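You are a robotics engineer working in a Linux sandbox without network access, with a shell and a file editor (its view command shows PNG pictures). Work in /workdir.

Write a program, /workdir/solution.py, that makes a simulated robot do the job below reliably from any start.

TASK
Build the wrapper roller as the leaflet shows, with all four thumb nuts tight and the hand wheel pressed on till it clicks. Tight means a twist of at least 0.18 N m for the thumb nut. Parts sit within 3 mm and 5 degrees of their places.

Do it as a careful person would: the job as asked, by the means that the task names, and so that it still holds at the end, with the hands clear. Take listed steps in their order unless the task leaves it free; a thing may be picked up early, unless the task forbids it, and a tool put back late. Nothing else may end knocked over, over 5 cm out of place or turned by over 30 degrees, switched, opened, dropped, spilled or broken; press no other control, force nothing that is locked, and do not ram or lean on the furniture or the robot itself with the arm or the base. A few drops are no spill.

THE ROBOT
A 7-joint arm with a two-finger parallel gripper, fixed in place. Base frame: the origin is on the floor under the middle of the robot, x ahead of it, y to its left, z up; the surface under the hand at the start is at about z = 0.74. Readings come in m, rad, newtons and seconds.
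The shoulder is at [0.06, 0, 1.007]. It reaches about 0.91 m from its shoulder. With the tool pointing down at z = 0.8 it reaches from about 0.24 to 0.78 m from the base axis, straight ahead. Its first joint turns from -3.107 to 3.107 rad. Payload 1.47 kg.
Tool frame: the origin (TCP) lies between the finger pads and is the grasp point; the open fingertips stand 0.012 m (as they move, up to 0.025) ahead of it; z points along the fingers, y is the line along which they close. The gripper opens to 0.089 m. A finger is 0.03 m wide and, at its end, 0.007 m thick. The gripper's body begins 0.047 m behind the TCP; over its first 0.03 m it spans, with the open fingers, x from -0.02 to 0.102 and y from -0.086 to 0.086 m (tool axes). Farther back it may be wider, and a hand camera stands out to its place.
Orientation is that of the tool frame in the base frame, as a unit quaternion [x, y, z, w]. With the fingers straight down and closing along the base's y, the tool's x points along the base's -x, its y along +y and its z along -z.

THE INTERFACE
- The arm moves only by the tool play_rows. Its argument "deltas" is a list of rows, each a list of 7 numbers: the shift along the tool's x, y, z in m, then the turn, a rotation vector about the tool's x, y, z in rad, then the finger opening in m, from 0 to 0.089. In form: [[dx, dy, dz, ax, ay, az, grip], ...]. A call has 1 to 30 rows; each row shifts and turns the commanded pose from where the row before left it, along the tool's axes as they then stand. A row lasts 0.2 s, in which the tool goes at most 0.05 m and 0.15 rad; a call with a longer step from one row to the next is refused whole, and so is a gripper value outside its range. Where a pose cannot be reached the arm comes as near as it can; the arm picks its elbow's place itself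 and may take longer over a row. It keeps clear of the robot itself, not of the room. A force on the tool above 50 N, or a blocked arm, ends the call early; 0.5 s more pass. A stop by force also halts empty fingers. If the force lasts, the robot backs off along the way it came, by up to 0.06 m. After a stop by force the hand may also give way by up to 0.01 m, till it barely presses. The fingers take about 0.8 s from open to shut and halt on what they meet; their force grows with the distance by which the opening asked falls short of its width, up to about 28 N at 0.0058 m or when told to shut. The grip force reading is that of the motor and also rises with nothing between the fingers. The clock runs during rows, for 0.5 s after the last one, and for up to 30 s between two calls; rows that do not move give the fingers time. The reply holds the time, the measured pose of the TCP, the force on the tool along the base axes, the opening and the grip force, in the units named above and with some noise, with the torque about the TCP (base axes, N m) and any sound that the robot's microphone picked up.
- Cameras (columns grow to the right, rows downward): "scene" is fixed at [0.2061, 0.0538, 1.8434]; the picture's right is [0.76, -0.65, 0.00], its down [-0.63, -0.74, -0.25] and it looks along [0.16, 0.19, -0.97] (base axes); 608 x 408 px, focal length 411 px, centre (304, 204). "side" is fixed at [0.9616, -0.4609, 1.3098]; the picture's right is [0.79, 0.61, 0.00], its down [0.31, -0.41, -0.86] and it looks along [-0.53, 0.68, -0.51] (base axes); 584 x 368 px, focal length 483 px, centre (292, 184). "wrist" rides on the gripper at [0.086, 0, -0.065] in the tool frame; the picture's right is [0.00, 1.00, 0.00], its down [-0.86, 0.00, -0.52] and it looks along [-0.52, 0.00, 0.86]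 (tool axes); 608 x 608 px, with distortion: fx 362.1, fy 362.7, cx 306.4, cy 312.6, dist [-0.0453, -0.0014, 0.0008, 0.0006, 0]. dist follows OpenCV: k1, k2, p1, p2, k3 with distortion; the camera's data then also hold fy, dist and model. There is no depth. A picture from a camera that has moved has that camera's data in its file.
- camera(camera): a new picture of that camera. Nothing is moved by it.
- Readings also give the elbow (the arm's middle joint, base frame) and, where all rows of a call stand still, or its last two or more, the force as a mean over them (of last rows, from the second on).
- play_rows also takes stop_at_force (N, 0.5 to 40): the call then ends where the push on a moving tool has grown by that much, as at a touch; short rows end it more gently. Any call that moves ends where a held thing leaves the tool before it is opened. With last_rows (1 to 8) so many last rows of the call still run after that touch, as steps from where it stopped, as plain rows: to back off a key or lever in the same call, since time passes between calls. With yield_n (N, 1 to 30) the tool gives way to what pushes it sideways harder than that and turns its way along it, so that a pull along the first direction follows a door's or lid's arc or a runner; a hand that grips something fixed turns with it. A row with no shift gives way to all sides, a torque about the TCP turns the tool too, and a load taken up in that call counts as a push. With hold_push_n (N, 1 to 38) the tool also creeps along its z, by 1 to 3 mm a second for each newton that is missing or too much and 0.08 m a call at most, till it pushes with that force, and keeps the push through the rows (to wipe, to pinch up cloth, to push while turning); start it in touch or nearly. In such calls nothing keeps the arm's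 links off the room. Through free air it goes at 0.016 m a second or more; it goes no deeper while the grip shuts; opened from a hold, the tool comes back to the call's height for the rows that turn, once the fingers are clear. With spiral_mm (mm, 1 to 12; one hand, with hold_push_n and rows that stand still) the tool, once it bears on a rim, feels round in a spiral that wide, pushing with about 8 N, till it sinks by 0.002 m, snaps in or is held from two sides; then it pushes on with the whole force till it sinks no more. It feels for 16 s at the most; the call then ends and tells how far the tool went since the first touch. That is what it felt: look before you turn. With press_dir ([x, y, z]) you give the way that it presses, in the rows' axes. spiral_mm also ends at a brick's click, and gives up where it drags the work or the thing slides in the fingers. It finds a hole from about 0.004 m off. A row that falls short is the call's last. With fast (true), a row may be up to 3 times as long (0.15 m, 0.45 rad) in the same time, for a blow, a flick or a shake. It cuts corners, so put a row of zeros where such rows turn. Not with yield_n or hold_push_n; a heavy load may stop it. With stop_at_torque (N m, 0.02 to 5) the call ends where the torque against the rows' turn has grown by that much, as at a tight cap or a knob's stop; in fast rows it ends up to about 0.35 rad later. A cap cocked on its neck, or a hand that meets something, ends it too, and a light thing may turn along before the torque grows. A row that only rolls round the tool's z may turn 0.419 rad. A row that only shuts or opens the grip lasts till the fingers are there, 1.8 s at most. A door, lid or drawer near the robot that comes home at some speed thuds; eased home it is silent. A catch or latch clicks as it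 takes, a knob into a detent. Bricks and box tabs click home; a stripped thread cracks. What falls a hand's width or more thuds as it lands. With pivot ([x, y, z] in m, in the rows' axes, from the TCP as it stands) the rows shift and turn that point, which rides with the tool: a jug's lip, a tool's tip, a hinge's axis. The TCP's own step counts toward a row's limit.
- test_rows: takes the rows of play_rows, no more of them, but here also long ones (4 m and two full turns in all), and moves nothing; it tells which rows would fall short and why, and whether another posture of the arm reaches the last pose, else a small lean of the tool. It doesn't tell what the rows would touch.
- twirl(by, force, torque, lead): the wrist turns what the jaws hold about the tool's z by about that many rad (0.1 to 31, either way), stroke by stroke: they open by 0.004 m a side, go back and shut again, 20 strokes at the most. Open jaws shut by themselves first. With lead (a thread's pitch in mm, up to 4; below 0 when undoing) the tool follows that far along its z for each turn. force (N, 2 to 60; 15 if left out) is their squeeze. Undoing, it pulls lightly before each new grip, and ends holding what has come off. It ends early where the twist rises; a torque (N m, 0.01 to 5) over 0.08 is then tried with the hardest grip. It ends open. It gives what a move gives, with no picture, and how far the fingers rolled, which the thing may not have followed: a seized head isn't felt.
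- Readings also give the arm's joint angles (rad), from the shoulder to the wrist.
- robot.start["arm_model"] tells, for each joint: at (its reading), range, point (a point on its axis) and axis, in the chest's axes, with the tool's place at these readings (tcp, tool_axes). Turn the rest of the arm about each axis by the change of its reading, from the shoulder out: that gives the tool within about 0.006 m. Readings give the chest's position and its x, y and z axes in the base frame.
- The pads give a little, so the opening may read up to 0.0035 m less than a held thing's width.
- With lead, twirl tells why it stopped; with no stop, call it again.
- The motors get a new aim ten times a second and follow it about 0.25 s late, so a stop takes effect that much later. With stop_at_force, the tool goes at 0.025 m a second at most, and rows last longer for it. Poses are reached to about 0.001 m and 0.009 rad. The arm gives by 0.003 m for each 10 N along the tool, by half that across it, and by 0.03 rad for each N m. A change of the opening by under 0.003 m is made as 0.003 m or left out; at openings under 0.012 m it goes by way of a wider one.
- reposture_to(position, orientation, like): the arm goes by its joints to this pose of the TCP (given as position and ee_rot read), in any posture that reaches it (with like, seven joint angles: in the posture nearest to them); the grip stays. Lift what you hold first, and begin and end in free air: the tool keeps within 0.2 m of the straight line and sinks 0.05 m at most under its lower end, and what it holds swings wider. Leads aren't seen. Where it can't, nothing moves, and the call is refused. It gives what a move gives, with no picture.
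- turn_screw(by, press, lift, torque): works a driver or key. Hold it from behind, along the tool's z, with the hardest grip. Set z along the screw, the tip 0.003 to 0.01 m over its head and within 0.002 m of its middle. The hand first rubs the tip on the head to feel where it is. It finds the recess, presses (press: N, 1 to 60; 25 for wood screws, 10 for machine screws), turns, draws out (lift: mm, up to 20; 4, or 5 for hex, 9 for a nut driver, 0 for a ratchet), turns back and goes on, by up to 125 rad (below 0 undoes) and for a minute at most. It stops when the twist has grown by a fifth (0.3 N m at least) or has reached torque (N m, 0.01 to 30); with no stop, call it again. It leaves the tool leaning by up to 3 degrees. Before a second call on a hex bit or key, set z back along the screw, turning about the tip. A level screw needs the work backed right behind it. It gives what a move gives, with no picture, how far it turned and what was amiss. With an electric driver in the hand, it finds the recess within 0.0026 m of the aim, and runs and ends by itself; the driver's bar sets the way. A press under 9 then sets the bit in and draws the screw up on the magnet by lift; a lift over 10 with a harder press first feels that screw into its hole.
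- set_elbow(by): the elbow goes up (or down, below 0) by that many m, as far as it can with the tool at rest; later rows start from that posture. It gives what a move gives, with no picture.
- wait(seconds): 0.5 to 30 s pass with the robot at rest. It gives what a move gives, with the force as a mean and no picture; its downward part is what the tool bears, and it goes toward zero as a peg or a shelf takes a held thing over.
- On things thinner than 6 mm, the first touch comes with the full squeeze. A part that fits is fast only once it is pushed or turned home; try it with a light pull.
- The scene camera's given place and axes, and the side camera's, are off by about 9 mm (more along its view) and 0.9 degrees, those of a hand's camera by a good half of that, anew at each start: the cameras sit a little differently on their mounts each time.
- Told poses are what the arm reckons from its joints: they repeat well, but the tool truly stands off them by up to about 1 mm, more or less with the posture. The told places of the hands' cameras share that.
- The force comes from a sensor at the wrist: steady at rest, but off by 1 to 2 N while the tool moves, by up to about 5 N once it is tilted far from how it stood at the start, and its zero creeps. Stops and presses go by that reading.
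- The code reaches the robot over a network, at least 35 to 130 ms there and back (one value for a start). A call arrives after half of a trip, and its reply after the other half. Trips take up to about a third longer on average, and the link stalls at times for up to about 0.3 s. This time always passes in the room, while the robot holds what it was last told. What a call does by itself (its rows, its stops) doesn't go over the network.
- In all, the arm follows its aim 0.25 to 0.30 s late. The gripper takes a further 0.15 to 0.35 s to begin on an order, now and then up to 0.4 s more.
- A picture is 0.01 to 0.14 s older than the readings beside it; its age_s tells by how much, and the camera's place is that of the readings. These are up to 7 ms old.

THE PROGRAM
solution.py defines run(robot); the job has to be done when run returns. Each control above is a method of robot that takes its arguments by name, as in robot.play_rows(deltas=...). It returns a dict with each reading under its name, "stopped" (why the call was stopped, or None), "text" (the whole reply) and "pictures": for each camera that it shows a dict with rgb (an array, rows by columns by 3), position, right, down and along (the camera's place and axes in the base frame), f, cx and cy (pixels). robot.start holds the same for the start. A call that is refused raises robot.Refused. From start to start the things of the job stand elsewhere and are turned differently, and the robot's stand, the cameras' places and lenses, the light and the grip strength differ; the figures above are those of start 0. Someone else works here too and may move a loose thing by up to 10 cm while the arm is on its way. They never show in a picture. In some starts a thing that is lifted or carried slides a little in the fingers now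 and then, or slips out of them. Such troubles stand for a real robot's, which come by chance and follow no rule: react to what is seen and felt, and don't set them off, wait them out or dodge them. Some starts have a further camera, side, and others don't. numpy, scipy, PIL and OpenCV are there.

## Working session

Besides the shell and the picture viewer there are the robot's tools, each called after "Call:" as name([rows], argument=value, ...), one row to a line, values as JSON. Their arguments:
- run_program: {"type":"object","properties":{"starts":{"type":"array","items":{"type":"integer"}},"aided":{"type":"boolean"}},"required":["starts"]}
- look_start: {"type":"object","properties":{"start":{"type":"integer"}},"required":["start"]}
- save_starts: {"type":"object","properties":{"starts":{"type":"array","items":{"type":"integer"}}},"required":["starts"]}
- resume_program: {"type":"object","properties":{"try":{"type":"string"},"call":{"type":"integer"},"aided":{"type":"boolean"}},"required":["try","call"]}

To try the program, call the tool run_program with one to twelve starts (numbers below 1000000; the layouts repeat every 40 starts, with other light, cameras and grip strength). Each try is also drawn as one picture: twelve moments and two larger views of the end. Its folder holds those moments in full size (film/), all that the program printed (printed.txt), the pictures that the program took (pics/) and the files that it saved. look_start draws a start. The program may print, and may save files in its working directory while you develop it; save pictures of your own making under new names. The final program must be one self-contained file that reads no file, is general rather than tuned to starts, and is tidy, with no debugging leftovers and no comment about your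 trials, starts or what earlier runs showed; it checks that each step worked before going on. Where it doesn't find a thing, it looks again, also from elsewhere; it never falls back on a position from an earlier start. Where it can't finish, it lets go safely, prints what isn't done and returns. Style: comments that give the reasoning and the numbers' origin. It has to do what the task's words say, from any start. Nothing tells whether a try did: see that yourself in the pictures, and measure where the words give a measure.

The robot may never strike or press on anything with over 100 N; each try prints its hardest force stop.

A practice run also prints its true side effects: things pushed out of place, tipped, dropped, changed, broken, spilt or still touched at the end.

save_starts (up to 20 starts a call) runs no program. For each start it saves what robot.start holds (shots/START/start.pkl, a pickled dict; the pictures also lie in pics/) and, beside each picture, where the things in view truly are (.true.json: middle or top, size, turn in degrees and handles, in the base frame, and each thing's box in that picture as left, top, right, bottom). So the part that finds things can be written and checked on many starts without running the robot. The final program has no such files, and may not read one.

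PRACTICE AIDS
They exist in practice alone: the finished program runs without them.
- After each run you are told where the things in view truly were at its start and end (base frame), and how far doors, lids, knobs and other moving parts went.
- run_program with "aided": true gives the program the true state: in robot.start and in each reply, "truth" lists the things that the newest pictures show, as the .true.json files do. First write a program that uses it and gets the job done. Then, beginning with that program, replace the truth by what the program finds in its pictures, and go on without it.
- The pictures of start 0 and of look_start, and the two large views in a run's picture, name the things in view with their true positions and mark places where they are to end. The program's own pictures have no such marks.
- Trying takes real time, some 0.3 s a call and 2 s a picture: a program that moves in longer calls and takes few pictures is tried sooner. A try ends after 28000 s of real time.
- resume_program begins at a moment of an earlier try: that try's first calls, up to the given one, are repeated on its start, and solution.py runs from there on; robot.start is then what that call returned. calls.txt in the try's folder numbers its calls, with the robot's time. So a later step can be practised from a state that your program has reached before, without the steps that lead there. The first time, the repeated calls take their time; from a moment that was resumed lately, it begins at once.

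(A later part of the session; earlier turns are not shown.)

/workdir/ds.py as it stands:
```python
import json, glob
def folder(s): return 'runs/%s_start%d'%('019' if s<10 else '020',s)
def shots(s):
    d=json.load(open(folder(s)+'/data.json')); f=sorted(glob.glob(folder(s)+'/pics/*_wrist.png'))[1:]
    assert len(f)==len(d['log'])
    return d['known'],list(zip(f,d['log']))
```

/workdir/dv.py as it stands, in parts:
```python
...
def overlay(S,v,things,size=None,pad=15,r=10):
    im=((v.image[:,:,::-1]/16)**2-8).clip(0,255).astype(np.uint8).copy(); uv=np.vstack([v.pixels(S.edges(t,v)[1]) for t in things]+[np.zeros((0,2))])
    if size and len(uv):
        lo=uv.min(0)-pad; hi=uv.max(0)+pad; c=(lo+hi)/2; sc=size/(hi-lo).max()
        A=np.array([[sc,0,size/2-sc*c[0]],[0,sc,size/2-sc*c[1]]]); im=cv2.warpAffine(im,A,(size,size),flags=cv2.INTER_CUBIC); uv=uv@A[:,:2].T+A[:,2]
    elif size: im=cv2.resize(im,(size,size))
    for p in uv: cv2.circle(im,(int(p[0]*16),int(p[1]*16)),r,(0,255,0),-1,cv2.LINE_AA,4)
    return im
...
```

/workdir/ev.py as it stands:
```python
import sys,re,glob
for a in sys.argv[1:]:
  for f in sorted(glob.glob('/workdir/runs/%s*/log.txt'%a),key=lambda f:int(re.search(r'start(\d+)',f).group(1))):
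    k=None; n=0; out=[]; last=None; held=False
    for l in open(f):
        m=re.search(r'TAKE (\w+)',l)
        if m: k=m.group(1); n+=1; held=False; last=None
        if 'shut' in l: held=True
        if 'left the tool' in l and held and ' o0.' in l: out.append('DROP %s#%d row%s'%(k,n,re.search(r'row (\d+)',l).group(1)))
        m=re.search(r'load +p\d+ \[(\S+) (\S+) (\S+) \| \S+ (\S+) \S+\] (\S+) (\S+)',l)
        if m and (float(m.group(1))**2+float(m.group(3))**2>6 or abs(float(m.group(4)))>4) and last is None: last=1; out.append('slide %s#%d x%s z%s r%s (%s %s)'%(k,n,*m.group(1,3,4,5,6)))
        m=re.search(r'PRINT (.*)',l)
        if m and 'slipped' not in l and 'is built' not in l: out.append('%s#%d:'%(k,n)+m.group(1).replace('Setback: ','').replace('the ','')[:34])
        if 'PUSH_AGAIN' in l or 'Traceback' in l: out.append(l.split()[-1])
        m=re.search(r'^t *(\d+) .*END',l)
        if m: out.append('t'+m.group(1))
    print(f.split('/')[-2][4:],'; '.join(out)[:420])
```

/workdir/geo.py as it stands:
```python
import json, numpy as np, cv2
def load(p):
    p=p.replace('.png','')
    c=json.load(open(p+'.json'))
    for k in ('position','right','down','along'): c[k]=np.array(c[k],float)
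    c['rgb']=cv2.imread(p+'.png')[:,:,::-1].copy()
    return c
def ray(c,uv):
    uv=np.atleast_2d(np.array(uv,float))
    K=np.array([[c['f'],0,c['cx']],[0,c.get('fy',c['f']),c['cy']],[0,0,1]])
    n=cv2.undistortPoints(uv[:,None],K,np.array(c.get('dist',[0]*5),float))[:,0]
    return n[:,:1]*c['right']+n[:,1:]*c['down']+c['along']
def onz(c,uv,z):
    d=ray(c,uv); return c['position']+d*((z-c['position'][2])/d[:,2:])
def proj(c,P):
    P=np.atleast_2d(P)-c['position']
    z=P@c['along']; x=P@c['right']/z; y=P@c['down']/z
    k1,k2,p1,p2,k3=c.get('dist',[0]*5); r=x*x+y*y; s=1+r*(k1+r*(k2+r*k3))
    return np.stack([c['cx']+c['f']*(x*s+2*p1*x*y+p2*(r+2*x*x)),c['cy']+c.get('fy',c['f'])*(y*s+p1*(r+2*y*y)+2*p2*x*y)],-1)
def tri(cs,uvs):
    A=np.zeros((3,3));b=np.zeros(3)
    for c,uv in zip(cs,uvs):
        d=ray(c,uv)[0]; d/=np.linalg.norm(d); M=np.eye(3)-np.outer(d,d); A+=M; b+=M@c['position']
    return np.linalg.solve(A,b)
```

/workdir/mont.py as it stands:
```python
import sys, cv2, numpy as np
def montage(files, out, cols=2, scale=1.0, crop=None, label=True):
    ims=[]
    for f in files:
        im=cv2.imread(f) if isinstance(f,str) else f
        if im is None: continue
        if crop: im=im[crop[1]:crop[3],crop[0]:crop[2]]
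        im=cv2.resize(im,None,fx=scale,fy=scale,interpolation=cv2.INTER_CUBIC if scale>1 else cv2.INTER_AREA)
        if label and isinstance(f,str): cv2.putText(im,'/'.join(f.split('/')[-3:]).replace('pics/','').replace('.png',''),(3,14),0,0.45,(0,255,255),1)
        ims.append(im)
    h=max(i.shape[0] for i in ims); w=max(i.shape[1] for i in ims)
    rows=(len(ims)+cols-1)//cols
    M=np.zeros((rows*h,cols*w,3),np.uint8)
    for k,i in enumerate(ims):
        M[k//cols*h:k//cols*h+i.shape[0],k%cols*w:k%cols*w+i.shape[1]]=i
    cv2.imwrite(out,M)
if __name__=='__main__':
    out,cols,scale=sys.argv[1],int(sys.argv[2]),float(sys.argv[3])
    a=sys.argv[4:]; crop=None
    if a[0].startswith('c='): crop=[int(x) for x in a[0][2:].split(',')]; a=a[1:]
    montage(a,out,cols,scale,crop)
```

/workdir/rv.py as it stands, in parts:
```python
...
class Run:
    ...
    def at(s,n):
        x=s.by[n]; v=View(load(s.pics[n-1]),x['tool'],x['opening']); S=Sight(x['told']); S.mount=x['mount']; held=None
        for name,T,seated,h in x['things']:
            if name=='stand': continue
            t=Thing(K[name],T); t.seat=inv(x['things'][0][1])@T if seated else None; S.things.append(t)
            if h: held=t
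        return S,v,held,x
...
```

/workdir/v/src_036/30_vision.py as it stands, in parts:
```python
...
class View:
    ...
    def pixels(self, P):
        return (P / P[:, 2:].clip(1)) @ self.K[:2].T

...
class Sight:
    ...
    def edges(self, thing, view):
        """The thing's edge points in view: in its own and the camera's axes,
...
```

Call:
run_program(starts=[20,21,22,23,24,25,26,27])

```text
start 20: the program ran to its end; ended at 3196 s after 1603 calls; force stops 0; side effects: none; picture: runs/037_start20/film.png
truly, at the start (base frame, m): red roller frame middle [0.593, 0.317, 0.809], turned -52.0 degrees; brass bearing middle [0.273, 0.369, 0.749], turned 139.0 degrees; brass bearing middle [0.31, 0.606, 0.749], turned 148.0 degrees; white bearing middle [0.269, 0.292, 0.755], turned 106.0 degrees; white bearing middle [0.486, 0.22, 0.755], turned -165.0 degrees; black bearing middle [0.352, 0.301, 0.754], turned -4.0 degrees; black bearing middle [0.248, 0.463, 0.754], turned 15.0 degrees; drive roller middle [0.369, 0.465, 0.761], turned -45.0 degrees; upper roller middle [0.404, 0.515, 0.761], turned -45.0 degrees; steel yoke middle [0.396, 0.206, 0.75], turned -27.0 degrees; steel yoke middle [0.499, 0.14, 0.75], turned 146.0 degrees; feed table middle [0.777, 0.15, 0.777], turned 101.0 degrees; teal gear guard middle [0.553, 0.051, 0.79], turned 158.0 degrees; thumb nut middle [0.308, 0.414, 0.749], turned -63.0 degrees; thumb nut middle [0.404, 0.136, 0.749], turned 98.0 degrees; thumb nut middle [0.333, 0.36, 0.749], turned 99.0 degrees
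truly, at the end (base frame, m): red roller frame middle [0.593, 0.316, 0.809], turned -52.0 degrees; brass bearing middle [0.54, 0.371, 0.789], turned 128.0 degrees; brass bearing middle [0.645, 0.236, 0.789], turned -52.0 degrees; white bearing middle [0.54, 0.37, 0.813], turned 128.0 degrees; white bearing middle [0.645, 0.236, 0.813], turned 128.0 degrees; black bearing middle [0.645, 0.236, 0.843], turned -52.0 degrees; black bearing middle [0.54, 0.37, 0.843], turned -52.0 degrees; drive roller middle [0.596, 0.298, 0.797], turned -145.0 degrees; upper roller middle [0.59, 0.306, 0.828], turned -142.0 degrees; steel yoke middle [0.54, 0.37, 0.868], turned -52.0 degrees; steel yoke middle [0.645, 0.236, 0.868], turned -52.0 degrees; feed table middle [0.633, 0.335, 0.791], turned 128.0 degrees; teal gear guard middle [0.523, 0.392, 0.804], turned -52.0 degrees; thumb nut middle [0.562, 0.387, 0.875], turned -107.0 degrees; thumb nut middle [0.623, 0.219, 0.875], turned 85.0 degrees; thumb nut middle [0.667, 0.254, 0.875], turned 38.0 degrees
Setback: a part slipped out of the fingers
Setback: the fingers missed the yoke
Setback: a part slipped out of the fingers
The wrapper roller is built.

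start 21: the program ran to its end; ended at 2257 s after 1132 calls; force stops 0; side effects: none; picture: runs/037_start21/film.png
truly, at the start (base frame, m): red roller frame middle [0.584, 0.223, 0.809], turned -45.0 degrees; brass bearing middle [0.205, 0.303, 0.749], turned -101.0 degrees; brass bearing middle [0.48, 0.169, 0.749], turned 33.0 degrees; white bearing middle [0.403, 0.214, 0.755], turned -80.0 degrees; white bearing middle [0.206, 0.398, 0.755], turned -142.0 degrees; black bearing middle [0.22, 0.548, 0.754], turned 64.0 degrees; black bearing middle [0.684, 0.29, 0.754], turned 115.0 degrees; drive roller middle [0.403, 0.425, 0.761], turned -20.0 degrees; upper roller middle [0.413, 0.485, 0.761], turned -20.0 degrees; steel yoke middle [0.429, 0.081, 0.75], turned 66.0 degrees; steel yoke middle [0.53, 0.036, 0.75], turned -111.0 degrees; feed table middle [0.794, 0.124, 0.777], turned -68.0 degrees; teal gear guard middle [0.743, -0.008, 0.79], turned -177.0 degrees; thumb nut middle [0.576, -0.018, 0.749], turned -156.0 degrees; thumb nut middle [0.497, -0.02, 0.749], turned -174.0 degrees; thumb nut middle [0.654, -0.004, 0.749], turned 111.0 degrees
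truly, at the end (base frame, m): red roller frame middle [0.584, 0.224, 0.809], turned -45.0 degrees; brass bearing middle [0.525, 0.271, 0.789], turned -45.0 degrees; brass bearing middle [0.645, 0.15, 0.789], turned -45.0 degrees; white bearing middle [0.646, 0.15, 0.813], turned 135.0 degrees; white bearing middle [0.525, 0.271, 0.813], turned 135.0 degrees; black bearing middle [0.525, 0.271, 0.843], turned -45.0 degrees; black bearing middle [0.645, 0.15, 0.843], turned 135.0 degrees; drive roller middle [0.59, 0.206, 0.797], turned -144.0 degrees; upper roller middle [0.584, 0.213, 0.828], turned -113.0 degrees; steel yoke middle [0.646, 0.15, 0.868], turned 135.0 degrees; steel yoke middle [0.526, 0.271, 0.868], turned -45.0 degrees; feed table middle [0.622, 0.247, 0.791], turned 135.0 degrees; teal gear guard middle [0.505, 0.291, 0.804], turned -45.0 degrees; thumb nut middle [0.545, 0.291, 0.875], turned -137.0 degrees; thumb nut middle [0.665, 0.17, 0.875], turned -164.0 degrees; thumb nut middle [0.506, 0.251, 0.875], turned 124.0 degrees
The wrapper roller is built.

start 22: the program ran to its end; ended at 2245 s after 1202 calls; force stops 0; side effects: none; picture: runs/037_start22/film.png
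truly, at the start (base frame, m): red roller frame middle [0.577, 0.341, 0.809], turned -51.0 degrees; brass bearing middle [0.291, 0.508, 0.749], turned 99.0 degrees; brass bearing middle [0.188, 0.592, 0.749], turned 101.0 degrees; white bearing middle [0.097, 0.419, 0.755], turned -72.0 degrees; white bearing middle [0.212, 0.46, 0.755], turned -25.0 degrees; black bearing middle [0.26, 0.351, 0.754], turned -170.0 degrees; black bearing middle [0.3, 0.394, 0.754], turned 145.0 degrees; drive roller middle [0.354, 0.564, 0.761], turned -51.0 degrees; upper roller middle [0.395, 0.61, 0.761], turned -51.0 degrees; steel yoke middle [0.424, 0.248, 0.75], turned -51.0 degrees; steel yoke middle [0.352, 0.281, 0.75], turned 149.0 degrees; feed table middle [0.48, 0.204, 0.777], turned -141.0 degrees; teal gear guard middle [0.767, 0.207, 0.79], turned -87.0 degrees; thumb nut middle [0.595, -0.037, 0.749], turned 86.0 degrees; thumb nut middle [0.375, 0.39, 0.749], turned 11.0 degrees; thumb nut middle [0.645, 0.158, 0.749], turned -91.0 degrees
truly, at the end (base frame, m): red roller frame middle [0.577, 0.339, 0.809], turned -51.0 degrees; brass bearing middle [0.629, 0.26, 0.789], turned 128.0 degrees; brass bearing middle [0.523, 0.393, 0.789], turned 129.0 degrees; white bearing middle [0.523, 0.393, 0.813], turned -51.0 degrees; white bearing middle [0.629, 0.26, 0.813], turned -51.0 degrees; black bearing middle [0.523, 0.393, 0.843], turned 129.0 degrees; black bearing middle [0.629, 0.26, 0.843], turned 129.0 degrees; drive roller middle [0.58, 0.322, 0.797], turned -142.0 degrees; upper roller middle [0.573, 0.329, 0.828], turned -141.0 degrees; steel yoke middle [0.63, 0.259, 0.868], turned -51.0 degrees; steel yoke middle [0.524, 0.392, 0.868], turned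 129.0 degrees; feed table middle [0.617, 0.359, 0.791], turned 129.0 degrees; teal gear guard middle [0.506, 0.415, 0.804], turned -51.0 degrees; thumb nut middle [0.607, 0.242, 0.875], turned 91.0 degrees; thumb nut middle [0.545, 0.41, 0.875], turned -26.0 degrees; thumb nut middle [0.501, 0.375, 0.875], turned -150.0 degrees
The wrapper roller is built.

start 23: the program ran to its end; ended at 2687 s after 1345 calls; force stops 0; side effects: none; picture: runs/037_start23/film.png
truly, at the start (base frame, m): red roller frame middle [0.53, 0.048, 0.809], turned 84.0 degrees; brass bearing middle [0.377, 0.384, 0.749], turned -128.0 degrees; brass bearing middle [0.307, 0.137, 0.749], turned 70.0 degrees; white bearing middle [0.317, 0.374, 0.755], turned -77.0 degrees; white bearing middle [0.389, 0.263, 0.755], turned 121.0 degrees; black bearing middle [0.29, 0.307, 0.754], turned -124.0 degrees; black bearing middle [0.403, 0.323, 0.754], turned -136.0 degrees; drive roller middle [0.5, 0.312, 0.761], turned -73.0 degrees; upper roller middle [0.554, 0.341, 0.761], turned -73.0 degrees; steel yoke middle [0.389, 0.122, 0.75], turned 168.0 degrees; steel yoke middle [0.587, -0.145, 0.75], turned -105.0 degrees; feed table middle [0.548, -0.276, 0.777], turned 71.0 degrees; teal gear guard middle [0.336, -0.153, 0.79], turned -116.0 degrees; thumb nut middle [0.337, -0.017, 0.749], turned -173.0 degrees; thumb nut middle [0.292, 0.225, 0.749], turned 29.0 degrees; thumb nut middle [0.29, -0.033, 0.749], turned 1.0 degrees
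truly, at the end (base frame, m): red roller frame middle [0.528, 0.048, 0.809], turned 84.0 degrees; brass bearing middle [0.529, -0.027, 0.789], turned 84.0 degrees; brass bearing middle [0.546, 0.142, 0.789], turned 84.0 degrees; white bearing middle [0.546, 0.142, 0.813], turned -96.0 degrees; white bearing middle [0.529, -0.027, 0.813], turned 84.0 degrees; black bearing middle [0.546, 0.142, 0.843], turned -96.0 degrees; black bearing middle [0.529, -0.027, 0.843], turned -96.0 degrees; drive roller middle [0.538, 0.064, 0.797], turned -6.0 degrees; upper roller middle [0.538, 0.055, 0.828], turned 174.0 degrees; steel yoke middle [0.53, -0.026, 0.868], turned 84.0 degrees; steel yoke middle [0.547, 0.142, 0.868], turned 84.0 degrees; feed table middle [0.486, 0.063, 0.791], turned -96.0 degrees; teal gear guard middle [0.526, -0.055, 0.804], turned 84.0 degrees; thumb nut middle [0.518, 0.145, 0.875], turned 154.0 degrees; thumb nut middle [0.557, -0.03, 0.875], turned -52.0 degrees; thumb nut middle [0.574, 0.139, 0.875], turned -30.0 degrees
Setback: the fingers missed the black bearing
Setback: a part slipped out of the fingers
Setback: a part slipped out of the fingers
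The wrapper roller is built.

start 24: the program ran to its end; ended at 2791 s after 1516 calls; force stops 0; side effects: none; picture: runs/037_start24/film.png
truly, at the start (base frame, m): red roller frame middle [0.591, 0.412, 0.809], turned -36.0 degrees; brass bearing middle [0.194, 0.537, 0.749], turned 177.0 degrees; brass bearing middle [0.158, 0.59, 0.749], turned 16.0 degrees; white bearing middle [0.323, 0.455, 0.755], turned 180.0 degrees; white bearing middle [0.324, 0.374, 0.755], turned -18.0 degrees; black bearing middle [0.434, 0.686, 0.754], turned 66.0 degrees; black bearing middle [0.112, 0.554, 0.754], turned -180.0 degrees; drive roller middle [0.344, 0.572, 0.761], turned -47.0 degrees; upper roller middle [0.38, 0.621, 0.761], turned -47.0 degrees; steel yoke middle [0.389, 0.421, 0.75], turned 108.0 degrees; steel yoke middle [0.647, 0.002, 0.75], turned 55.0 degrees; feed table middle [0.824, 0.256, 0.777], turned -42.0 degrees; teal gear guard middle [0.461, 0.346, 0.79], turned -159.0 degrees; thumb nut middle [0.448, 0.173, 0.749], turned -138.0 degrees; thumb nut middle [0.371, 0.243, 0.749], turned 45.0 degrees; thumb nut middle [0.452, 0.266, 0.749], turned -91.0 degrees
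truly, at the end (base frame, m): red roller frame middle [0.573, 0.389, 0.809], turned -36.0 degrees; brass bearing middle [0.645, 0.327, 0.789], turned -36.0 degrees; brass bearing middle [0.507, 0.426, 0.789], turned -36.0 degrees; white bearing middle [0.507, 0.426, 0.813], turned 144.0 degrees; white bearing middle [0.645, 0.327, 0.813], turned -36.0 degrees; black bearing middle [0.646, 0.328, 0.843], turned -36.0 degrees; black bearing middle [0.507, 0.426, 0.843], turned 144.0 degrees; drive roller middle [0.581, 0.373, 0.797], turned -131.0 degrees; upper roller middle [0.573, 0.378, 0.828], turned -125.0 degrees; steel yoke middle [0.507, 0.426, 0.868], turned -36.0 degrees; steel yoke middle [0.646, 0.327, 0.868], turned 144.0 degrees; feed table middle [0.607, 0.419, 0.791], turned -36.0 degrees; teal gear guard middle [0.484, 0.443, 0.804], turned -36.0 degrees; thumb nut middle [0.629, 0.304, 0.875], turned -132.0 degrees; thumb nut middle [0.524, 0.449, 0.875], turned 23.0 degrees; thumb nut middle [0.491, 0.403, 0.875], turned -100.0 degrees
Setback: a part slipped out of the fingers
Setback: a part slipped out of the fingers
The wrapper roller is built.

start 25: the program ran to its end; ended at 2574 s after 1279 calls; force stops 0; side effects: none; picture: runs/037_start25/film.png
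truly, at the start (base frame, m): red roller frame middle [0.504, -0.141, 0.809], turned -87.0 degrees; brass bearing middle [0.423, 0.305, 0.749], turned 158.0 degrees; brass bearing middle [0.32, 0.093, 0.749], turned 17.0 degrees; white bearing middle [0.374, 0.075, 0.755], turned -117.0 degrees; white bearing middle [0.629, 0.222, 0.755], turned -139.0 degrees; black bearing middle [0.417, 0.245, 0.754], turned 36.0 degrees; black bearing middle [0.4, 0.141, 0.754], turned -32.0 degrees; drive roller middle [0.49, 0.118, 0.761], turned -90.0 degrees; upper roller middle [0.55, 0.129, 0.761], turned -90.0 degrees; steel yoke middle [0.316, 0.008, 0.75], turned 92.0 degrees; steel yoke middle [0.511, -0.309, 0.75], turned -98.0 degrees; feed table middle [0.552, -0.414, 0.777], turned 107.0 degrees; teal gear guard middle [0.356, -0.242, 0.79], turned 118.0 degrees; thumb nut middle [0.609, -0.15, 0.749], turned 69.0 degrees; thumb nut middle [0.382, -0.126, 0.749], turned 127.0 degrees; thumb nut middle [0.295, -0.06, 0.749], turned 172.0 degrees
truly, at the end (base frame, m): red roller frame middle [0.503, -0.141, 0.809], turned -88.0 degrees; brass bearing middle [0.492, -0.066, 0.789], turned 92.0 degrees; brass bearing middle [0.498, -0.236, 0.789], turned 92.0 degrees; white bearing middle [0.498, -0.236, 0.813], turned -88.0 degrees; white bearing middle [0.491, -0.066, 0.813], turned -88.0 degrees; black bearing middle [0.491, -0.066, 0.843], turned 92.0 degrees; black bearing middle [0.498, -0.236, 0.843], turned -88.0 degrees; drive roller middle [0.495, -0.157, 0.797], turned 166.0 degrees; upper roller middle [0.494, -0.148, 0.828], turned -178.0 degrees; steel yoke middle [0.491, -0.067, 0.868], turned 92.0 degrees; steel yoke middle [0.498, -0.237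, 0.868], turned -88.0 degrees; feed table middle [0.547, -0.149, 0.791], turned 92.0 degrees; teal gear guard middle [0.491, -0.038, 0.804], turned -88.0 degrees; thumb nut middle [0.463, -0.068, 0.875], turned 43.0 degrees; thumb nut middle [0.519, -0.065, 0.875], turned 153.0 degrees; thumb nut middle [0.526, -0.235, 0.875], turned -2.0 degrees
Setback: a part slipped out of the fingers
The wrapper roller is built.

start 26: the program ran to its end; ended at 2303 s after 1142 calls; force stops 0; side effects: none; picture: runs/037_start26/film.png
truly, at the start (base frame, m): red roller frame middle [0.569, -0.2, 0.809], turned -90.0 degrees; brass bearing middle [0.478, 0.297, 0.749], turned 57.0 degrees; brass bearing middle [0.367, 0.071, 0.749], turned -178.0 degrees; white bearing middle [0.682, -0.045, 0.755], turned -171.0 degrees; white bearing middle [0.451, -0.164, 0.755], turned -9.0 degrees; black bearing middle [0.395, -0.122, 0.754], turned -161.0 degrees; black bearing middle [0.672, -0.136, 0.754], turned -39.0 degrees; drive roller middle [0.537, 0.094, 0.761], turned -89.0 degrees; upper roller middle [0.597, 0.106, 0.761], turned -89.0 degrees; steel yoke middle [0.328, -0.312, 0.75], turned 14.0 degrees; steel yoke middle [0.433, 0.0, 0.75], turned 92.0 degrees; feed table middle [0.582, -0.403, 0.777], turned -180.0 degrees; teal gear guard middle [0.537, -0.535, 0.79], turned 77.0 degrees; thumb nut middle [0.351, -0.017, 0.749], turned 5.0 degrees; thumb nut middle [0.465, -0.112, 0.749], turned 130.0 degrees; thumb nut middle [0.411, -0.064, 0.749], turned 93.0 degrees
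truly, at the end (base frame, m): red roller frame middle [0.568, -0.2, 0.809], turned -90.0 degrees; brass bearing middle [0.56, -0.295, 0.789], turned 90.0 degrees; brass bearing middle [0.56, -0.124, 0.789], turned 90.0 degrees; white bearing middle [0.559, -0.124, 0.813], turned -90.0 degrees; white bearing middle [0.56, -0.295, 0.813], turned 90.0 degrees; black bearing middle [0.56, -0.295, 0.843], turned -90.0 degrees; black bearing middle [0.56, -0.124, 0.843], turned -90.0 degrees; drive roller middle [0.559, -0.216, 0.797], turned 180.0 degrees; upper roller middle [0.56, -0.205, 0.828], turned -180.0 degrees; steel yoke middle [0.56, -0.296, 0.868], turned 90.0 degrees; steel yoke middle [0.56, -0.126, 0.868], turned 90.0 degrees; feed table middle [0.612, -0.21, 0.791], turned 90.0 degrees; teal gear guard middle [0.56, -0.097, 0.804], turned -90.0 degrees; thumb nut middle [0.588, -0.125, 0.875], turned -25.0 degrees; thumb nut middle [0.532, -0.295, 0.875], turned 77.0 degrees; thumb nut middle [0.532, -0.125, 0.875], turned 78.0 degrees
The wrapper roller is built.

start 27: the program ran to its end; ended at 2459 s after 1288 calls; force stops 0; side effects: none; picture: runs/037_start27/film.png
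truly, at the start (base frame, m): red roller frame middle [0.483, 0.402, 0.809], turned 115.0 degrees; brass bearing middle [0.113, 0.537, 0.749], turned 90.0 degrees; brass bearing middle [0.08, 0.582, 0.749], turned -21.0 degrees; white bearing middle [0.396, 0.662, 0.755], turned -77.0 degrees; white bearing middle [0.353, 0.337, 0.755], turned -79.0 degrees; black bearing middle [0.287, 0.372, 0.754], turned 101.0 degrees; black bearing middle [0.254, 0.417, 0.754], turned 83.0 degrees; drive roller middle [0.262, 0.577, 0.761], turned -45.0 degrees; upper roller middle [0.296, 0.627, 0.761], turned -45.0 degrees; steel yoke middle [0.19, 0.504, 0.75], turned -105.0 degrees; steel yoke middle [0.584, 0.203, 0.75], turned -65.0 degrees; feed table middle [0.782, 0.254, 0.777], turned 38.0 degrees; teal gear guard middle [0.402, 0.188, 0.79], turned 102.0 degrees; thumb nut middle [0.401, 0.289, 0.749], turned -27.0 degrees; thumb nut middle [0.46, 0.152, 0.749], turned 178.0 degrees; thumb nut middle [0.532, 0.096, 0.749], turned 29.0 degrees
truly, at the end (base frame, m): red roller frame middle [0.483, 0.402, 0.809], turned 115.0 degrees; brass bearing middle [0.45, 0.492, 0.789], turned 115.0 degrees; brass bearing middle [0.523, 0.337, 0.789], turned 115.0 degrees; white bearing middle [0.523, 0.337, 0.813], turned -65.0 degrees; white bearing middle [0.45, 0.492, 0.813], turned -65.0 degrees; black bearing middle [0.523, 0.337, 0.843], turned 115.0 degrees; black bearing middle [0.45, 0.492, 0.843], turned 115.0 degrees; drive roller middle [0.484, 0.42, 0.797], turned 25.0 degrees; upper roller middle [0.488, 0.413, 0.828], turned 25.0 degrees; steel yoke middle [0.452, 0.492, 0.868], turned 114.0 degrees; steel yoke middle [0.523, 0.338, 0.868], turned -65.0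 degrees; feed table middle [0.44, 0.392, 0.791], turned 115.0 degrees; teal gear guard middle [0.535, 0.312, 0.804], turned 115.0 degrees; thumb nut middle [0.497, 0.326, 0.875], turned -96.0 degrees; thumb nut middle [0.425, 0.48, 0.875], turned 154.0 degrees; thumb nut middle [0.548, 0.349, 0.875], turned 14.0 degrees
Setback: the fingers missed the thumb nut
Setback: the frame was not at its place
The wrapper roller is built.
```

```bash
cd /workdir && python ev.py 037 && for s in 20 21 22 23 24 25 26 27; do echo $s $(grep -h "torque \[" runs/037_start$s/log.txt | sed -E 's/.*, ([-0-9.]+)\] (True|False)/\1\2/' | tr '\n' ' ') snap $(grep -c snap runs/037_start$s/log.txt) $(grep -h "INSPECT.*hand" runs/037_start$s/log.txt | cut -c20-) $(grep -h "thud\|crack" runs/037_start$s/log.txt | wc -l); done; grep -B10 -A12 "frame was not" runs/037_start27/log.txt | cut -c1-190
```

```text
start20 DROP brass#2 row5; yoke#13:fingers missed yoke; DROP yoke#15 row3; slide yoke#17 x-0.0 z-0.7 r-4.4 (0.55 0.71); t3196
start21 slide thumb#12 x0.3 z-1.3 r4.8 (0.55 0.71); slide thumb#13 x0.5 z-1.7 r4.3 (0.48 0.68); slide thumb#14 x0.6 z-1.2 r5.0 (0.55 0.71); slide thumb#15 x-0.2 z-2.0 r4.3 (0.46 0.68); t2257
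start22 slide thumb#14 x1.2 z-3.6 r-8.2 (0.48 0.66); t2245
start23 black#7:fingers missed black bearing; slide gear#10 x0.6 z12.7 r-2.1 (0.45 0.71); DROP yoke#11 row3; slide thumb#14 x2.0 z-1.4 r4.7 (0.49 0.66); slide thumb#15 x0.8 z-1.5 r4.3 (0.52 0.69); t2687
start24 DROP brass#1 row6; slide thumb#17 x1.0 z-0.8 r4.3 (0.55 0.72); DROP feed#19 row17; t2791
start25 slide thumb#13 x1.6 z-2.2 r-3.7 (0.46 0.65); DROP thumb#15 row8; t2574
start26 slide thumb#14 x2.8 z-0.8 r4.1 (0.43 0.63); slide thumb#15 x3.3 z-0.6 r-1.2 (0.54 0.70); t2302
start27 slide thumb#12 x1.4 z-1.6 r4.4 (0.45 0.62); slide thumb#14 x1.2 z-1.0 r4.3 (0.52 0.69); thumb#15:fingers missed thumb nut; slide thumb#16 x0.2 z-0.5 r4.1 (0.52 0.70); hand#18:frame was not at its place; t2459
20 0.23True 0.1False 0.25True 0.21True 0.18False 0.12False snap 1 p153 hand n1 off 0.8 0.69 0.40 0
21 0.3True 0.3True 0.25True 0.18False 0.11False snap 1 p91 hand n1 off 0.8 0.73 0.64 0
22 -0.05False 0.23True 0.24True 0.26True 0.15False 0.24True snap 1 p96 hand n1 off 0.9 0.74 0.37 0
23 0.21True 0.1False 0.2True 0.24True 0.2True snap 1 p119 hand n1 off 0.7 0.63 0.63 0
24 0.22False 0.26True 0.09False 0.23True 0.23True 0.01False 0.26True snap 1 p128 hand n1 off 1.2 0.61 0.28 0
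25 0.24True 0.12False 0.16False 0.29True 0.29True snap 1 p112 hand n1 off 0.8 0.72 0.38 1
26 0.23True 0.2True 0.19True 0.26True snap 1 p96 hand n1 off 1.4 0.69 0.68 0
27 0.19True 0.1False 0.22True 0.18False 0.14False 0.18True snap 1 p107 hand n2 off 1.7 0.56 0.66 0
t2320 c1201     stop [-31.5, 53.2, 102.8] F[2.0, -1.4, -1.8] T[-0.32, -0.06, 0.06] o52.1 q7 -1.4 stopped in row 4: TOUCH
t2321 c1201     short 16.8
t2321 c1202     stop [-30.8, 53.6, 87.6] F[0.5, -0.0, 2.5] T[0.05, -0.02, 0.01] o52.1 q7 -1.4 the tool went since the first touch: [-0.0003, 0.0006, -0.0111] | stopped in row 3: it sank and 
t2336 c1210     frame p97 [-0.3 -0.8 0.1 | -0.0 -0.0 -0.5] 0.75
t2336 c1210 INSPECT p97 feed  n1 off 0.9 0.79 0.57 
t2336 c1210 TAKE hand (660 99 772 up 0.00 -0.00 1.00) final hold w56 c2.7 lean 6
t2362 c1227     aim   p98 0.75 
t2366 c1229     shut [-354.3, -26.0, 46.5] F[0.3, -1.2, 2.2] T[0.18, 0.08, -0.01] o55.7 q7 1.0 
t2379 c1236     frame p99 [-2.6 0.5 0.2 | 0.0 0.0 0.2] 0.64
t2379 c1236     load  p99 [0.2 -0.1 -0.3 | -0.0 0.1 0.0] 0.63 0.63 o55.7 
t2402 c1253 PRINT Setback: the frame was not at its place
t2418 c1259     frame p104 [-2.8 -0.2 0.4 | 0.0 -0.0 -0.0] 0.61
t2418 c1259     load  p104 [0.2 -0.1 -0.3 | -0.0 0.1 0.0] 0.63 0.63 o55.7 
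t2424 c1262     frame p105 [-0.7 -0.1 -0.3 | -0.0 0.0 -0.0] 0.41
t2424 c1262     load  p105 [0.2 -0.1 -0.3 | -0.0 0.2 0.0] 0.62 0.62 o55.7 
t2434 c1272     stop [124.7, 1.1, 71.0] F[1.8, -1.2, 1.9] T[0.18, 0.01, -0.07] o55.7 q7 -1.0 heard: snap | stopped in row 7: TOUCH
t2436 c1272     short 3.5
t2446 c1280     frame p106 [0.8 -0.2 -0.3 | -0.0 0.0 0.0] 0.75
t2457 c1287     frame p107 [1.3 0.2 0.2 | 0.0 -0.0 0.1] 0.71
t2457 c1287 INSPECT p107 hand  n2 off 1.7 0.56 0.66 
t2457 c1287 PRINT The wrapper roller is built.
t2459 c1288 END cpu 234
```

```bash
cd /workdir && for s in 20 21 27; do echo == $s; awk '/TAKE thumb/{buf=""} {buf=buf"\n"$0} /torque \[/{if($0~/False/){n++} } /INSPECT.*thumb/{ if (buf ~ /False[^T]*False/ && !(buf ~ /True/)) print buf}' runs/037_start$s/log.txt | grep -v "frame p\|load  p" | cut -c1-230; done
```

```text
== 20
== 21
== 27
```

```bash
cd /workdir && for s in 20 21 27; do echo == $s; grep -h "torque\|TAKE thumb\|twirl\|rolled" runs/037_start$s/log.txt | cut -c1-330 | tail -n 14; done
```

```text
== 20
t2330 c1227     stop [84.9, -27.6, 164.7] F[0.1, -0.6, -1.1] T[0.07, -0.01, -0.01] o40.7 q7 0.0 fingers rolled: 12.566 | strokes: 6
t2392 c1238     stop [84.6, -28.1, 163.3] F[0.1, -0.1, -1.0] T[0.02, -0.01, -0.01] o40.7 q7 0.0 fingers rolled: 12.566 | strokes: 6
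t2455 c1249     stop [85.0, -27.7, 163.6] F[0.0, -0.0, -0.9] T[-0.01, -0.02, -0.02] o40.7 q7 3.0 fingers rolled: 12.566 | strokes: 5
t2512 c1260     stop [84.6, -27.7, 165.7] F[0.5, 0.3, -0.6] T[-0.06, 0.04, -0.01] o40.5 q7 -0.4 fingers rolled: 0.454 | strokes: 2 | stopped: the twist at the wrist rose to the torque asked for
t2548 c1280     torque [-0.02, -0.01, 0.06, 0.11, 0.11, 0.09, 0.21] True
t2558 c1286 TAKE thumb(332 360 749 up -0.00 -0.00 1.00) final hold w26 c0.0 lean 0
t2634 c1341     stop [84.6, 27.6, 163.8] F[0.0, -0.0, -0.5] T[-0.01, -0.02, -0.01] o40.7 q7 0.0 fingers rolled: 12.566 | strokes: 6
t2695 c1352     stop [84.5, 28.0, 164.2] F[-0.1, 0.3, -0.7] T[-0.06, -0.03, -0.01] o40.7 q7 0.1 fingers rolled: 12.566 | strokes: 6
t2752 c1358     stop [84.4, 28.5, 163.9] F[0.0, -0.3, -0.8] T[0.03, -0.01, -0.01] o40.7 q7 0.1 fingers rolled: 12.566 | strokes: 6
t2814 c1369     stop [84.8, 28.2, 164.5] F[0.0, -0.1, -0.6] T[0.0, -0.03, -0.01] o40.5 q7 0.4 fingers rolled: 0.175 | strokes: 2 | stopped: the twist at the wrist rose to the torque asked for
t2864 c1403     torque [-0.02, -0.01, -0.01, 0.0, 0.19, 0.06, 0.11, 0.17, 0.08, 0.06, 0.13, 0.17, 0.2, 0.18] False
t2872 c1413     stop [84.9, 28.7, 165.2] F[0.1, 0.0, -0.6] T[-0.01, 0.01, -0.01] o39.6 q7 0.1 fingers rolled: 0.0 | strokes: 2 | stopped: the twist at the wrist rose to the torque asked for
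t2921 c1448     torque [-0.01, -0.01, -0.01, -0.01, 0.15, 0.17, 0.13, 0.2, 0.1, 0.08, 0.06, 0.0, 0.14, 0.12] False
t2930 c1458     stop [84.6, 27.5, 164.8] F[0.3, 0.1, -0.5] T[-0.02, 0.05, -0.0] o38.4 q7 0.0 fingers rolled: 0.0 | strokes: 2 | stopped: the twist at the wrist rose to the torque asked for
== 21
t1553 c817     stop [85.3, -27.9, 162.6] F[-0.1, -0.5, 0.1] T[0.08, -0.01, 0.02] o39.2 q7 0.0 fingers rolled: 12.566 | strokes: 6
t1614 c828     stop [85.6, -27.6, 162.7] F[-0.1, -0.8, 0.3] T[0.13, 0.0, 0.02] o39.2 q7 2.9 fingers rolled: 12.566 | strokes: 5
t1670 c838     stop [85.6, -27.9, 164.5] F[-0.1, -0.7, 0.3] T[0.11, -0.02, 0.01] o40.5 q7 0.3 fingers rolled: 0.175 | strokes: 2 | stopped: the twist at the wrist rose to the torque asked for
t1702 c854     torque [0.02, 0.0, 0.09, 0.09, 0.25] True
t1711 c861 TAKE thumb(497 -18 749 up -0.00 -0.00 1.00) final hold w26 c0.0 lean 0
t1780 c915     stop [85.3, 27.4, 163.0] F[-0.1, -0.6, 0.3] T[0.11, -0.02, 0.02] o40.7 q7 0.0 fingers rolled: 12.566 | strokes: 6
t1842 c926     stop [85.8, 28.2, 162.7] F[-0.3, -0.6, 0.2] T[0.08, -0.03, 0.02] o40.5 q7 0.0 fingers rolled: 12.566 | strokes: 6
t1897 c930     stop [86.0, 27.6, 162.6] F[-0.1, -0.6, 0.0] T[0.09, -0.01, 0.02] o40.0 q7 0.0 fingers rolled: 12.566 | strokes: 7
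t1964 c938     stop [85.7, 27.5, 165.3] F[0.0, -0.6, 0.0] T[0.09, 0.01, 0.01] o40.5 q7 -0.4 fingers rolled: 0.471 | strokes: 2 | stopped: the twist at the wrist rose to the torque asked for
t2015 c973     torque [0.02, 0.02, 0.01, 0.02, 0.14, 0.09, 0.07, 0.08, 0.06, 0.09, 0.16, 0.15, 0.11, 0.18] False
t2024 c983     stop [85.6, 27.6, 165.7] F[0.1, -0.5, 0.1] T[0.07, 0.01, 0.02] o40.5 q7 0.2 fingers rolled: 0.017 | strokes: 2 | stopped: the twist at the wrist rose to the torque asked for
t2074 c1018     torque [0.01, 0.01, 0.02, 0.01, 0.19, 0.18, 0.19, 0.12, 0.19, 0.14, 0.06, 0.01, 0.1, 0.11] False
t2083 c1028     stop [85.5, 28.0, 168.0] F[0.3, -0.3, 0.6] T[0.06, 0.04, 0.03] o0.0 q7 0.0 fingers rolled: 0.0 | strokes: 0 | stopped: the grip shut on nothing
t2093 c1037     stop [85.6, 27.9, 164.7] F[0.4, -0.6, 0.2] T[0.08, 0.06, 0.02] o40.5 q7 0.3 fingers rolled: 0.262 | strokes: 2 | stopped: the twist at the wrist rose to the torque asked for
== 27
t1584 c876     stop [85.1, -28.1, 163.5] F[0.3, -1.0, 1.5] T[0.16, 0.04, -0.03] o39.2 q7 0.1 fingers rolled: 12.566 | strokes: 6
t1644 c887     stop [85.4, -28.3, 163.6] F[0.2, -1.4, 1.6] T[0.23, 0.04, -0.03] o39.2 q7 0.1 fingers rolled: 12.566 | strokes: 6
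t1703 c898     stop [85.0, -28.3, 164.1] F[0.2, -1.3, 1.4] T[0.2, 0.04, -0.04] o39.2 q7 0.5 fingers rolled: 0.175 | strokes: 2 | stopped: the twist at the wrist rose to the torque asked for
t1750 c932     torque [-0.03, -0.03, -0.03, -0.03, 0.09, 0.07, 0.02, 0.03, 0.12, 0.12, 0.17, 0.14, 0.18, 0.18] False
t1760 c942     stop [84.6, -27.3, 165.9] F[0.2, -1.2, 1.6] T[0.18, 0.04, -0.05] o40.3 q7 0.2 fingers rolled: 0.017 | strokes: 2 | stopped: the twist at the wrist rose to the torque asked for
t1803 c972     torque [-0.03, -0.03, 0.08, 0.15, 0.06, 0.07, 0.08, 0.01, 0.05, -0.03, 0.05, 0.14] False
t1808 c977     stop [84.8, -28.3, 166.5] F[0.2, -1.0, 1.6] T[0.16, 0.06, -0.04] o40.3 q7 0.2 fingers rolled: 0.017 | strokes: 2 | stopped: the twist at the wrist rose to the torque asked for
t1834 c986 TAKE thumb(459 152 749 up 0.00 -0.00 1.00) final hold w26 c0.0 lean 0
t1952 c1047 TAKE thumb(415 239 749 up 0.00 -0.00 1.00) final hold w26 c0.0 lean 0
t2045 c1103     stop [84.8, 27.8, 163.8] F[0.1, -0.9, 2.3] T[0.13, 0.03, -0.04] o40.3 q7 0.1 fingers rolled: 12.566 | strokes: 6
t2105 c1114     stop [84.9, 27.8, 163.6] F[-0.1, -1.2, 2.4] T[0.15, -0.0, -0.04] o39.2 q7 0.1 fingers rolled: 12.566 | strokes: 6
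t2158 c1118     stop [85.0, 28.3, 163.3] F[-0.1, -1.2, 2.4] T[0.17, -0.01, -0.04] o39.2 q7 0.1 fingers rolled: 12.566 | strokes: 6
t2217 c1128     stop [84.9, 27.9, 164.5] F[-0.1, -1.2, 2.2] T[0.18, 0.0, -0.04] o39.2 q7 0.4 fingers rolled: 0.297 | strokes: 2 | stopped: the twist at the wrist rose to the torque asked for
t2261 c1161     torque [-0.04, -0.04, -0.05, -0.04, 0.11, 0.03, 0.09, 0.16, 0.15, 0.12, 0.12, 0.16, 0.18] True
```

```bash
cd /workdir && grep -n "def overlay" -A16 dv.py rv.py | head -50; grep -A12 "TAKE thumb" runs/037_start21/log.txt | grep "load\|short\|stop \[.*TOUCH\|went" | cut -c1-200 | head -24; for s in 20 21 22 23 24 25 26 27; do grep -A9 "TAKE thumb" runs/037_start$s/log.txt | grep "load \|short" | awk '{printf "%s ", ($0~/load/)? $(NF-9) $(NF-8) $(NF-7) "/" $(NF-4) : "SHORT" $NF} /short/{print ""}'; done
```

```text
dv.py:22:def overlay(S,v,things,size=None,pad=15,r=10):
dv.py-23-    im=((v.image[:,:,::-1]/16)**2-8).clip(0,255).astype(np.uint8).copy(); uv=np.vstack([v.pixels(S.edges(t,v)[1]) for t in things]+[np.zeros((0,2))])
dv.py-24-    if size and len(uv):
dv.py-25-        lo=uv.min(0)-pad; hi=uv.max(0)+pad; c=(lo+hi)/2; sc=size/(hi-lo).max()
dv.py-26-        A=np.array([[sc,0,size/2-sc*c[0]],[0,sc,size/2-sc*c[1]]]); im=cv2.warpAffine(im,A,(size,size),flags=cv2.INTER_CUBIC); uv=uv@A[:,:2].T+A[:,2]
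dv.py-27-    elif size: im=cv2.resize(im,(size,size))
dv.py-28-    for p in uv: cv2.circle(im,(int(p[0]*16),int(p[1]*16)),r,(0,255,0),-1,cv2.LINE_AA,4)
dv.py-29-    return im
dv.py-30-def fmt(T): return '(%.1f %.1f %.1f %.1f)'%(*T[:3,3],np.degrees(yaw_of(T)))
dv.py-31-def v6(T): return np.round(np.r_[T[:3,3],np.degrees(rotvec(T))],2)
dv.py-32-np.set_printoptions(suppress=True,linewidth=170)
t 868 c560     load  p65 [-0.4 0.1 -0.4 | -0.0 0.0 -0.0] 0.57 0.57 o26.4 
t 872 c563     load  p66 [0.3 0.1 -1.3 | -0.0 4.8 -0.0] 0.55 0.71 o26.4 
t 883 c573     stop [-85.1, -26.8, 163.8] F[0.1, -0.1, -1.5] T[0.14, 0.01, 0.06] o26.4 q7 -0.2 stopped in row 3: TOUCH
t 884 c573     short 1.3
t1175 c680     load  p70 [0.5 0.2 -1.7 | -0.0 4.3 0.0] 0.48 0.68 o26.8 
t1180 c683     load  p71 [-1.7 -0.1 0.5 | -0.0 2.6 0.0] 0.50 0.70 o26.8 
t1190 c693     stop [-85.5, 30.5, 167.0] F[-0.3, -0.8, 0.1] T[0.08, -0.04, 0.02] o26.8 q7 -0.2 stopped in row 3: TOUCH
t1192 c693     short 2.8
t1192 c694     stop [-85.1, 29.1, 163.4] F[-0.3, -0.6, 0.3] T[0.08, -0.01, 0.01] o26.8 q7 -0.2 the tool went since the first touch: [-0.0005, -0.0004, -0.0001] | stopped in row 3: it sank and bears ag
t1451 c777     load  p75 [0.6 0.2 -1.2 | -0.0 5.0 0.0] 0.55 0.71 o26.4 
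t1455 c780     load  p76 [0.6 0.2 -1.3 | -0.0 5.0 0.0] 0.55 0.72 o26.4 
t1462 c785     short 1.1
t1740 c882     load  p80 [-0.2 0.2 -2.0 | 0.0 4.3 -0.0] 0.46 0.68 o26.8 
t1745 c885     load  p81 [-0.1 0.2 -2.1 | 0.0 4.2 -0.0] 0.45 0.69 o26.8 
t1756 c895     stop [84.9, 30.3, 163.0] F[-0.4, 0.1, 1.0] T[0.18, -0.01, 0.03] o26.8 q7 -0.5 stopped in row 3: TOUCH
t1757 c895     short 1.3
[-0.3-0.1-0.3/-0.0 [-0.3-0.1-0.3/-0.1 SHORT-0.6 
[0.1-0.10.1/0.1 [0.3-0.10.3/0.1 SHORT-0.2 
[-0.3-0.1-0.3/-0.1 [-0.3-0.1-0.3/-0.1 SHORT-0.5 
[-0.1-0.1-0.1/0.1 [-0.0-0.10.0/0.0 SHORT-0.5 
[-0.40.1-0.4/0.0 [0.30.1-1.3/4.8 SHORT1.3 
[0.50.2-1.7/4.3 [-1.7-0.10.5/2.6 SHORT2.8 
[0.60.2-1.2/5.0 [0.60.2-1.3/5.0 SHORT1.1 
[-0.20.2-2.0/4.3 [-0.10.2-2.1/4.2 SHORT1.3 
[0.1-0.10.2/0.0 [0.1-0.10.2/0.0 SHORT0.7 
[1.2-0.2-3.6/-8.2 [-0.5-0.1-0.5/-0.2 SHORT0.0 
[-0.3-0.1-0.3/-0.1 [-0.3-0.1-0.3/-0.1 SHORT-0.1 
[0.2-0.10.2/-0.1 [0.2-0.10.2/-0.1 SHORT-0.2 
[2.0-0.1-1.4/4.7 [2.4-0.1-1.8/5.1 SHORT7.1 
[0.8-0.1-1.5/4.3 [-0.2-0.0-0.2/-0.0 SHORT0.6 
[0.6-0.10.5/0.1 [0.6-0.00.5/0.1 SHORT-0.5 
[0.20.00.2/0.1 [0.20.00.2/0.1 SHORT-0.8 
[0.40.00.4/0.1 [0.40.00.4/0.1 SHORT-0.3 
[0.0-0.00.0/0.1 [0.1-0.00.0/0.0 SHORT-0.6 
[0.20.00.2/0.2 [1.00.1-0.8/4.3 SHORT0.7 
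[0.4-0.00.4/0.1 [0.5-0.00.4/0.2 SHORT-0.7 
[0.10.1-0.1/-0.0 [0.10.1-0.1/-0.0 SHORT-0.4 
[1.60.2-2.2/-3.7 [2.00.1-2.5/4.6 SHORT1.2 
[-0.00.00.0/0.0 [0.00.00.1/0.1 SHORT0.8 
[-0.10.0-0.0/-0.1 SHORT1.1 
[-0.10.1-0.3/0.1 SHORT0.6 
[0.30.00.2/0.0 [0.40.00.2/-0.0 SHORT0.2 
[0.4-0.00.4/0.1 [0.4-0.00.4/0.1 SHORT-0.3 
[0.70.10.8/0.2 [2.8-0.2-0.8/4.1 SHORT6.9 
[3.3-0.2-0.6/-1.2 [0.6-0.10.7/0.0 SHORT2.4 
[0.4-0.10.4/-0.1 [0.4-0.10.5/-0.0 SHORT0.5 
[-0.30.0-0.1/2.4 [1.4-0.0-1.6/4.4 SHORT7.6 
[0.8-0.0-1.0/3.7 [0.8-0.0-1.0/3.6 SHORT1.4 
[1.2-0.0-1.0/4.3 [0.20.00.1/0.0 SHORT-0.1 
[0.2-0.0-0.5/4.1 [1.0-0.1-1.4/4.1 SHORT1.7 
```

```bash
cd /workdir && export OMP_NUM_THREADS=1 OPENBLAS_NUM_THREADS=1 && cat > t31.py <<'E'
from rv import *
ims=[]
for run,n in (('037_start21',80),('037_start21',75),('037_start20',None),('037_start26',None)):
    r=Run(run)
    if n is None: n=[x['pic'] for x in r.st if any(h and name=='thumb nut' for name,_,_,h in x['things'])][4 if '26' in run else 0]
    S,v,h,x=r.at(n)
    a=overlay(S,v,[h],400,r=0); b=overlay(S,v,[h],400,r=14); 
    uv=v.pixels(S.edges(h,v)[1]); c=uv.mean(0).astype(int); raw=((v.image[:,:,::-1]/16)**2-8).clip(0,255)
    a=cv2.resize((255*(raw[c[1]-60:c[1]+60,c[0]-60:c[0]+60]/255)**0.6).astype(np.uint8),(400,400),interpolation=cv2.INTER_CUBIC)
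    ims.append(np.vstack([a,b]))
cv2.imwrite('v/a.png',np.hstack(ims))
E
python t31.py
```

```text
(no output)
```

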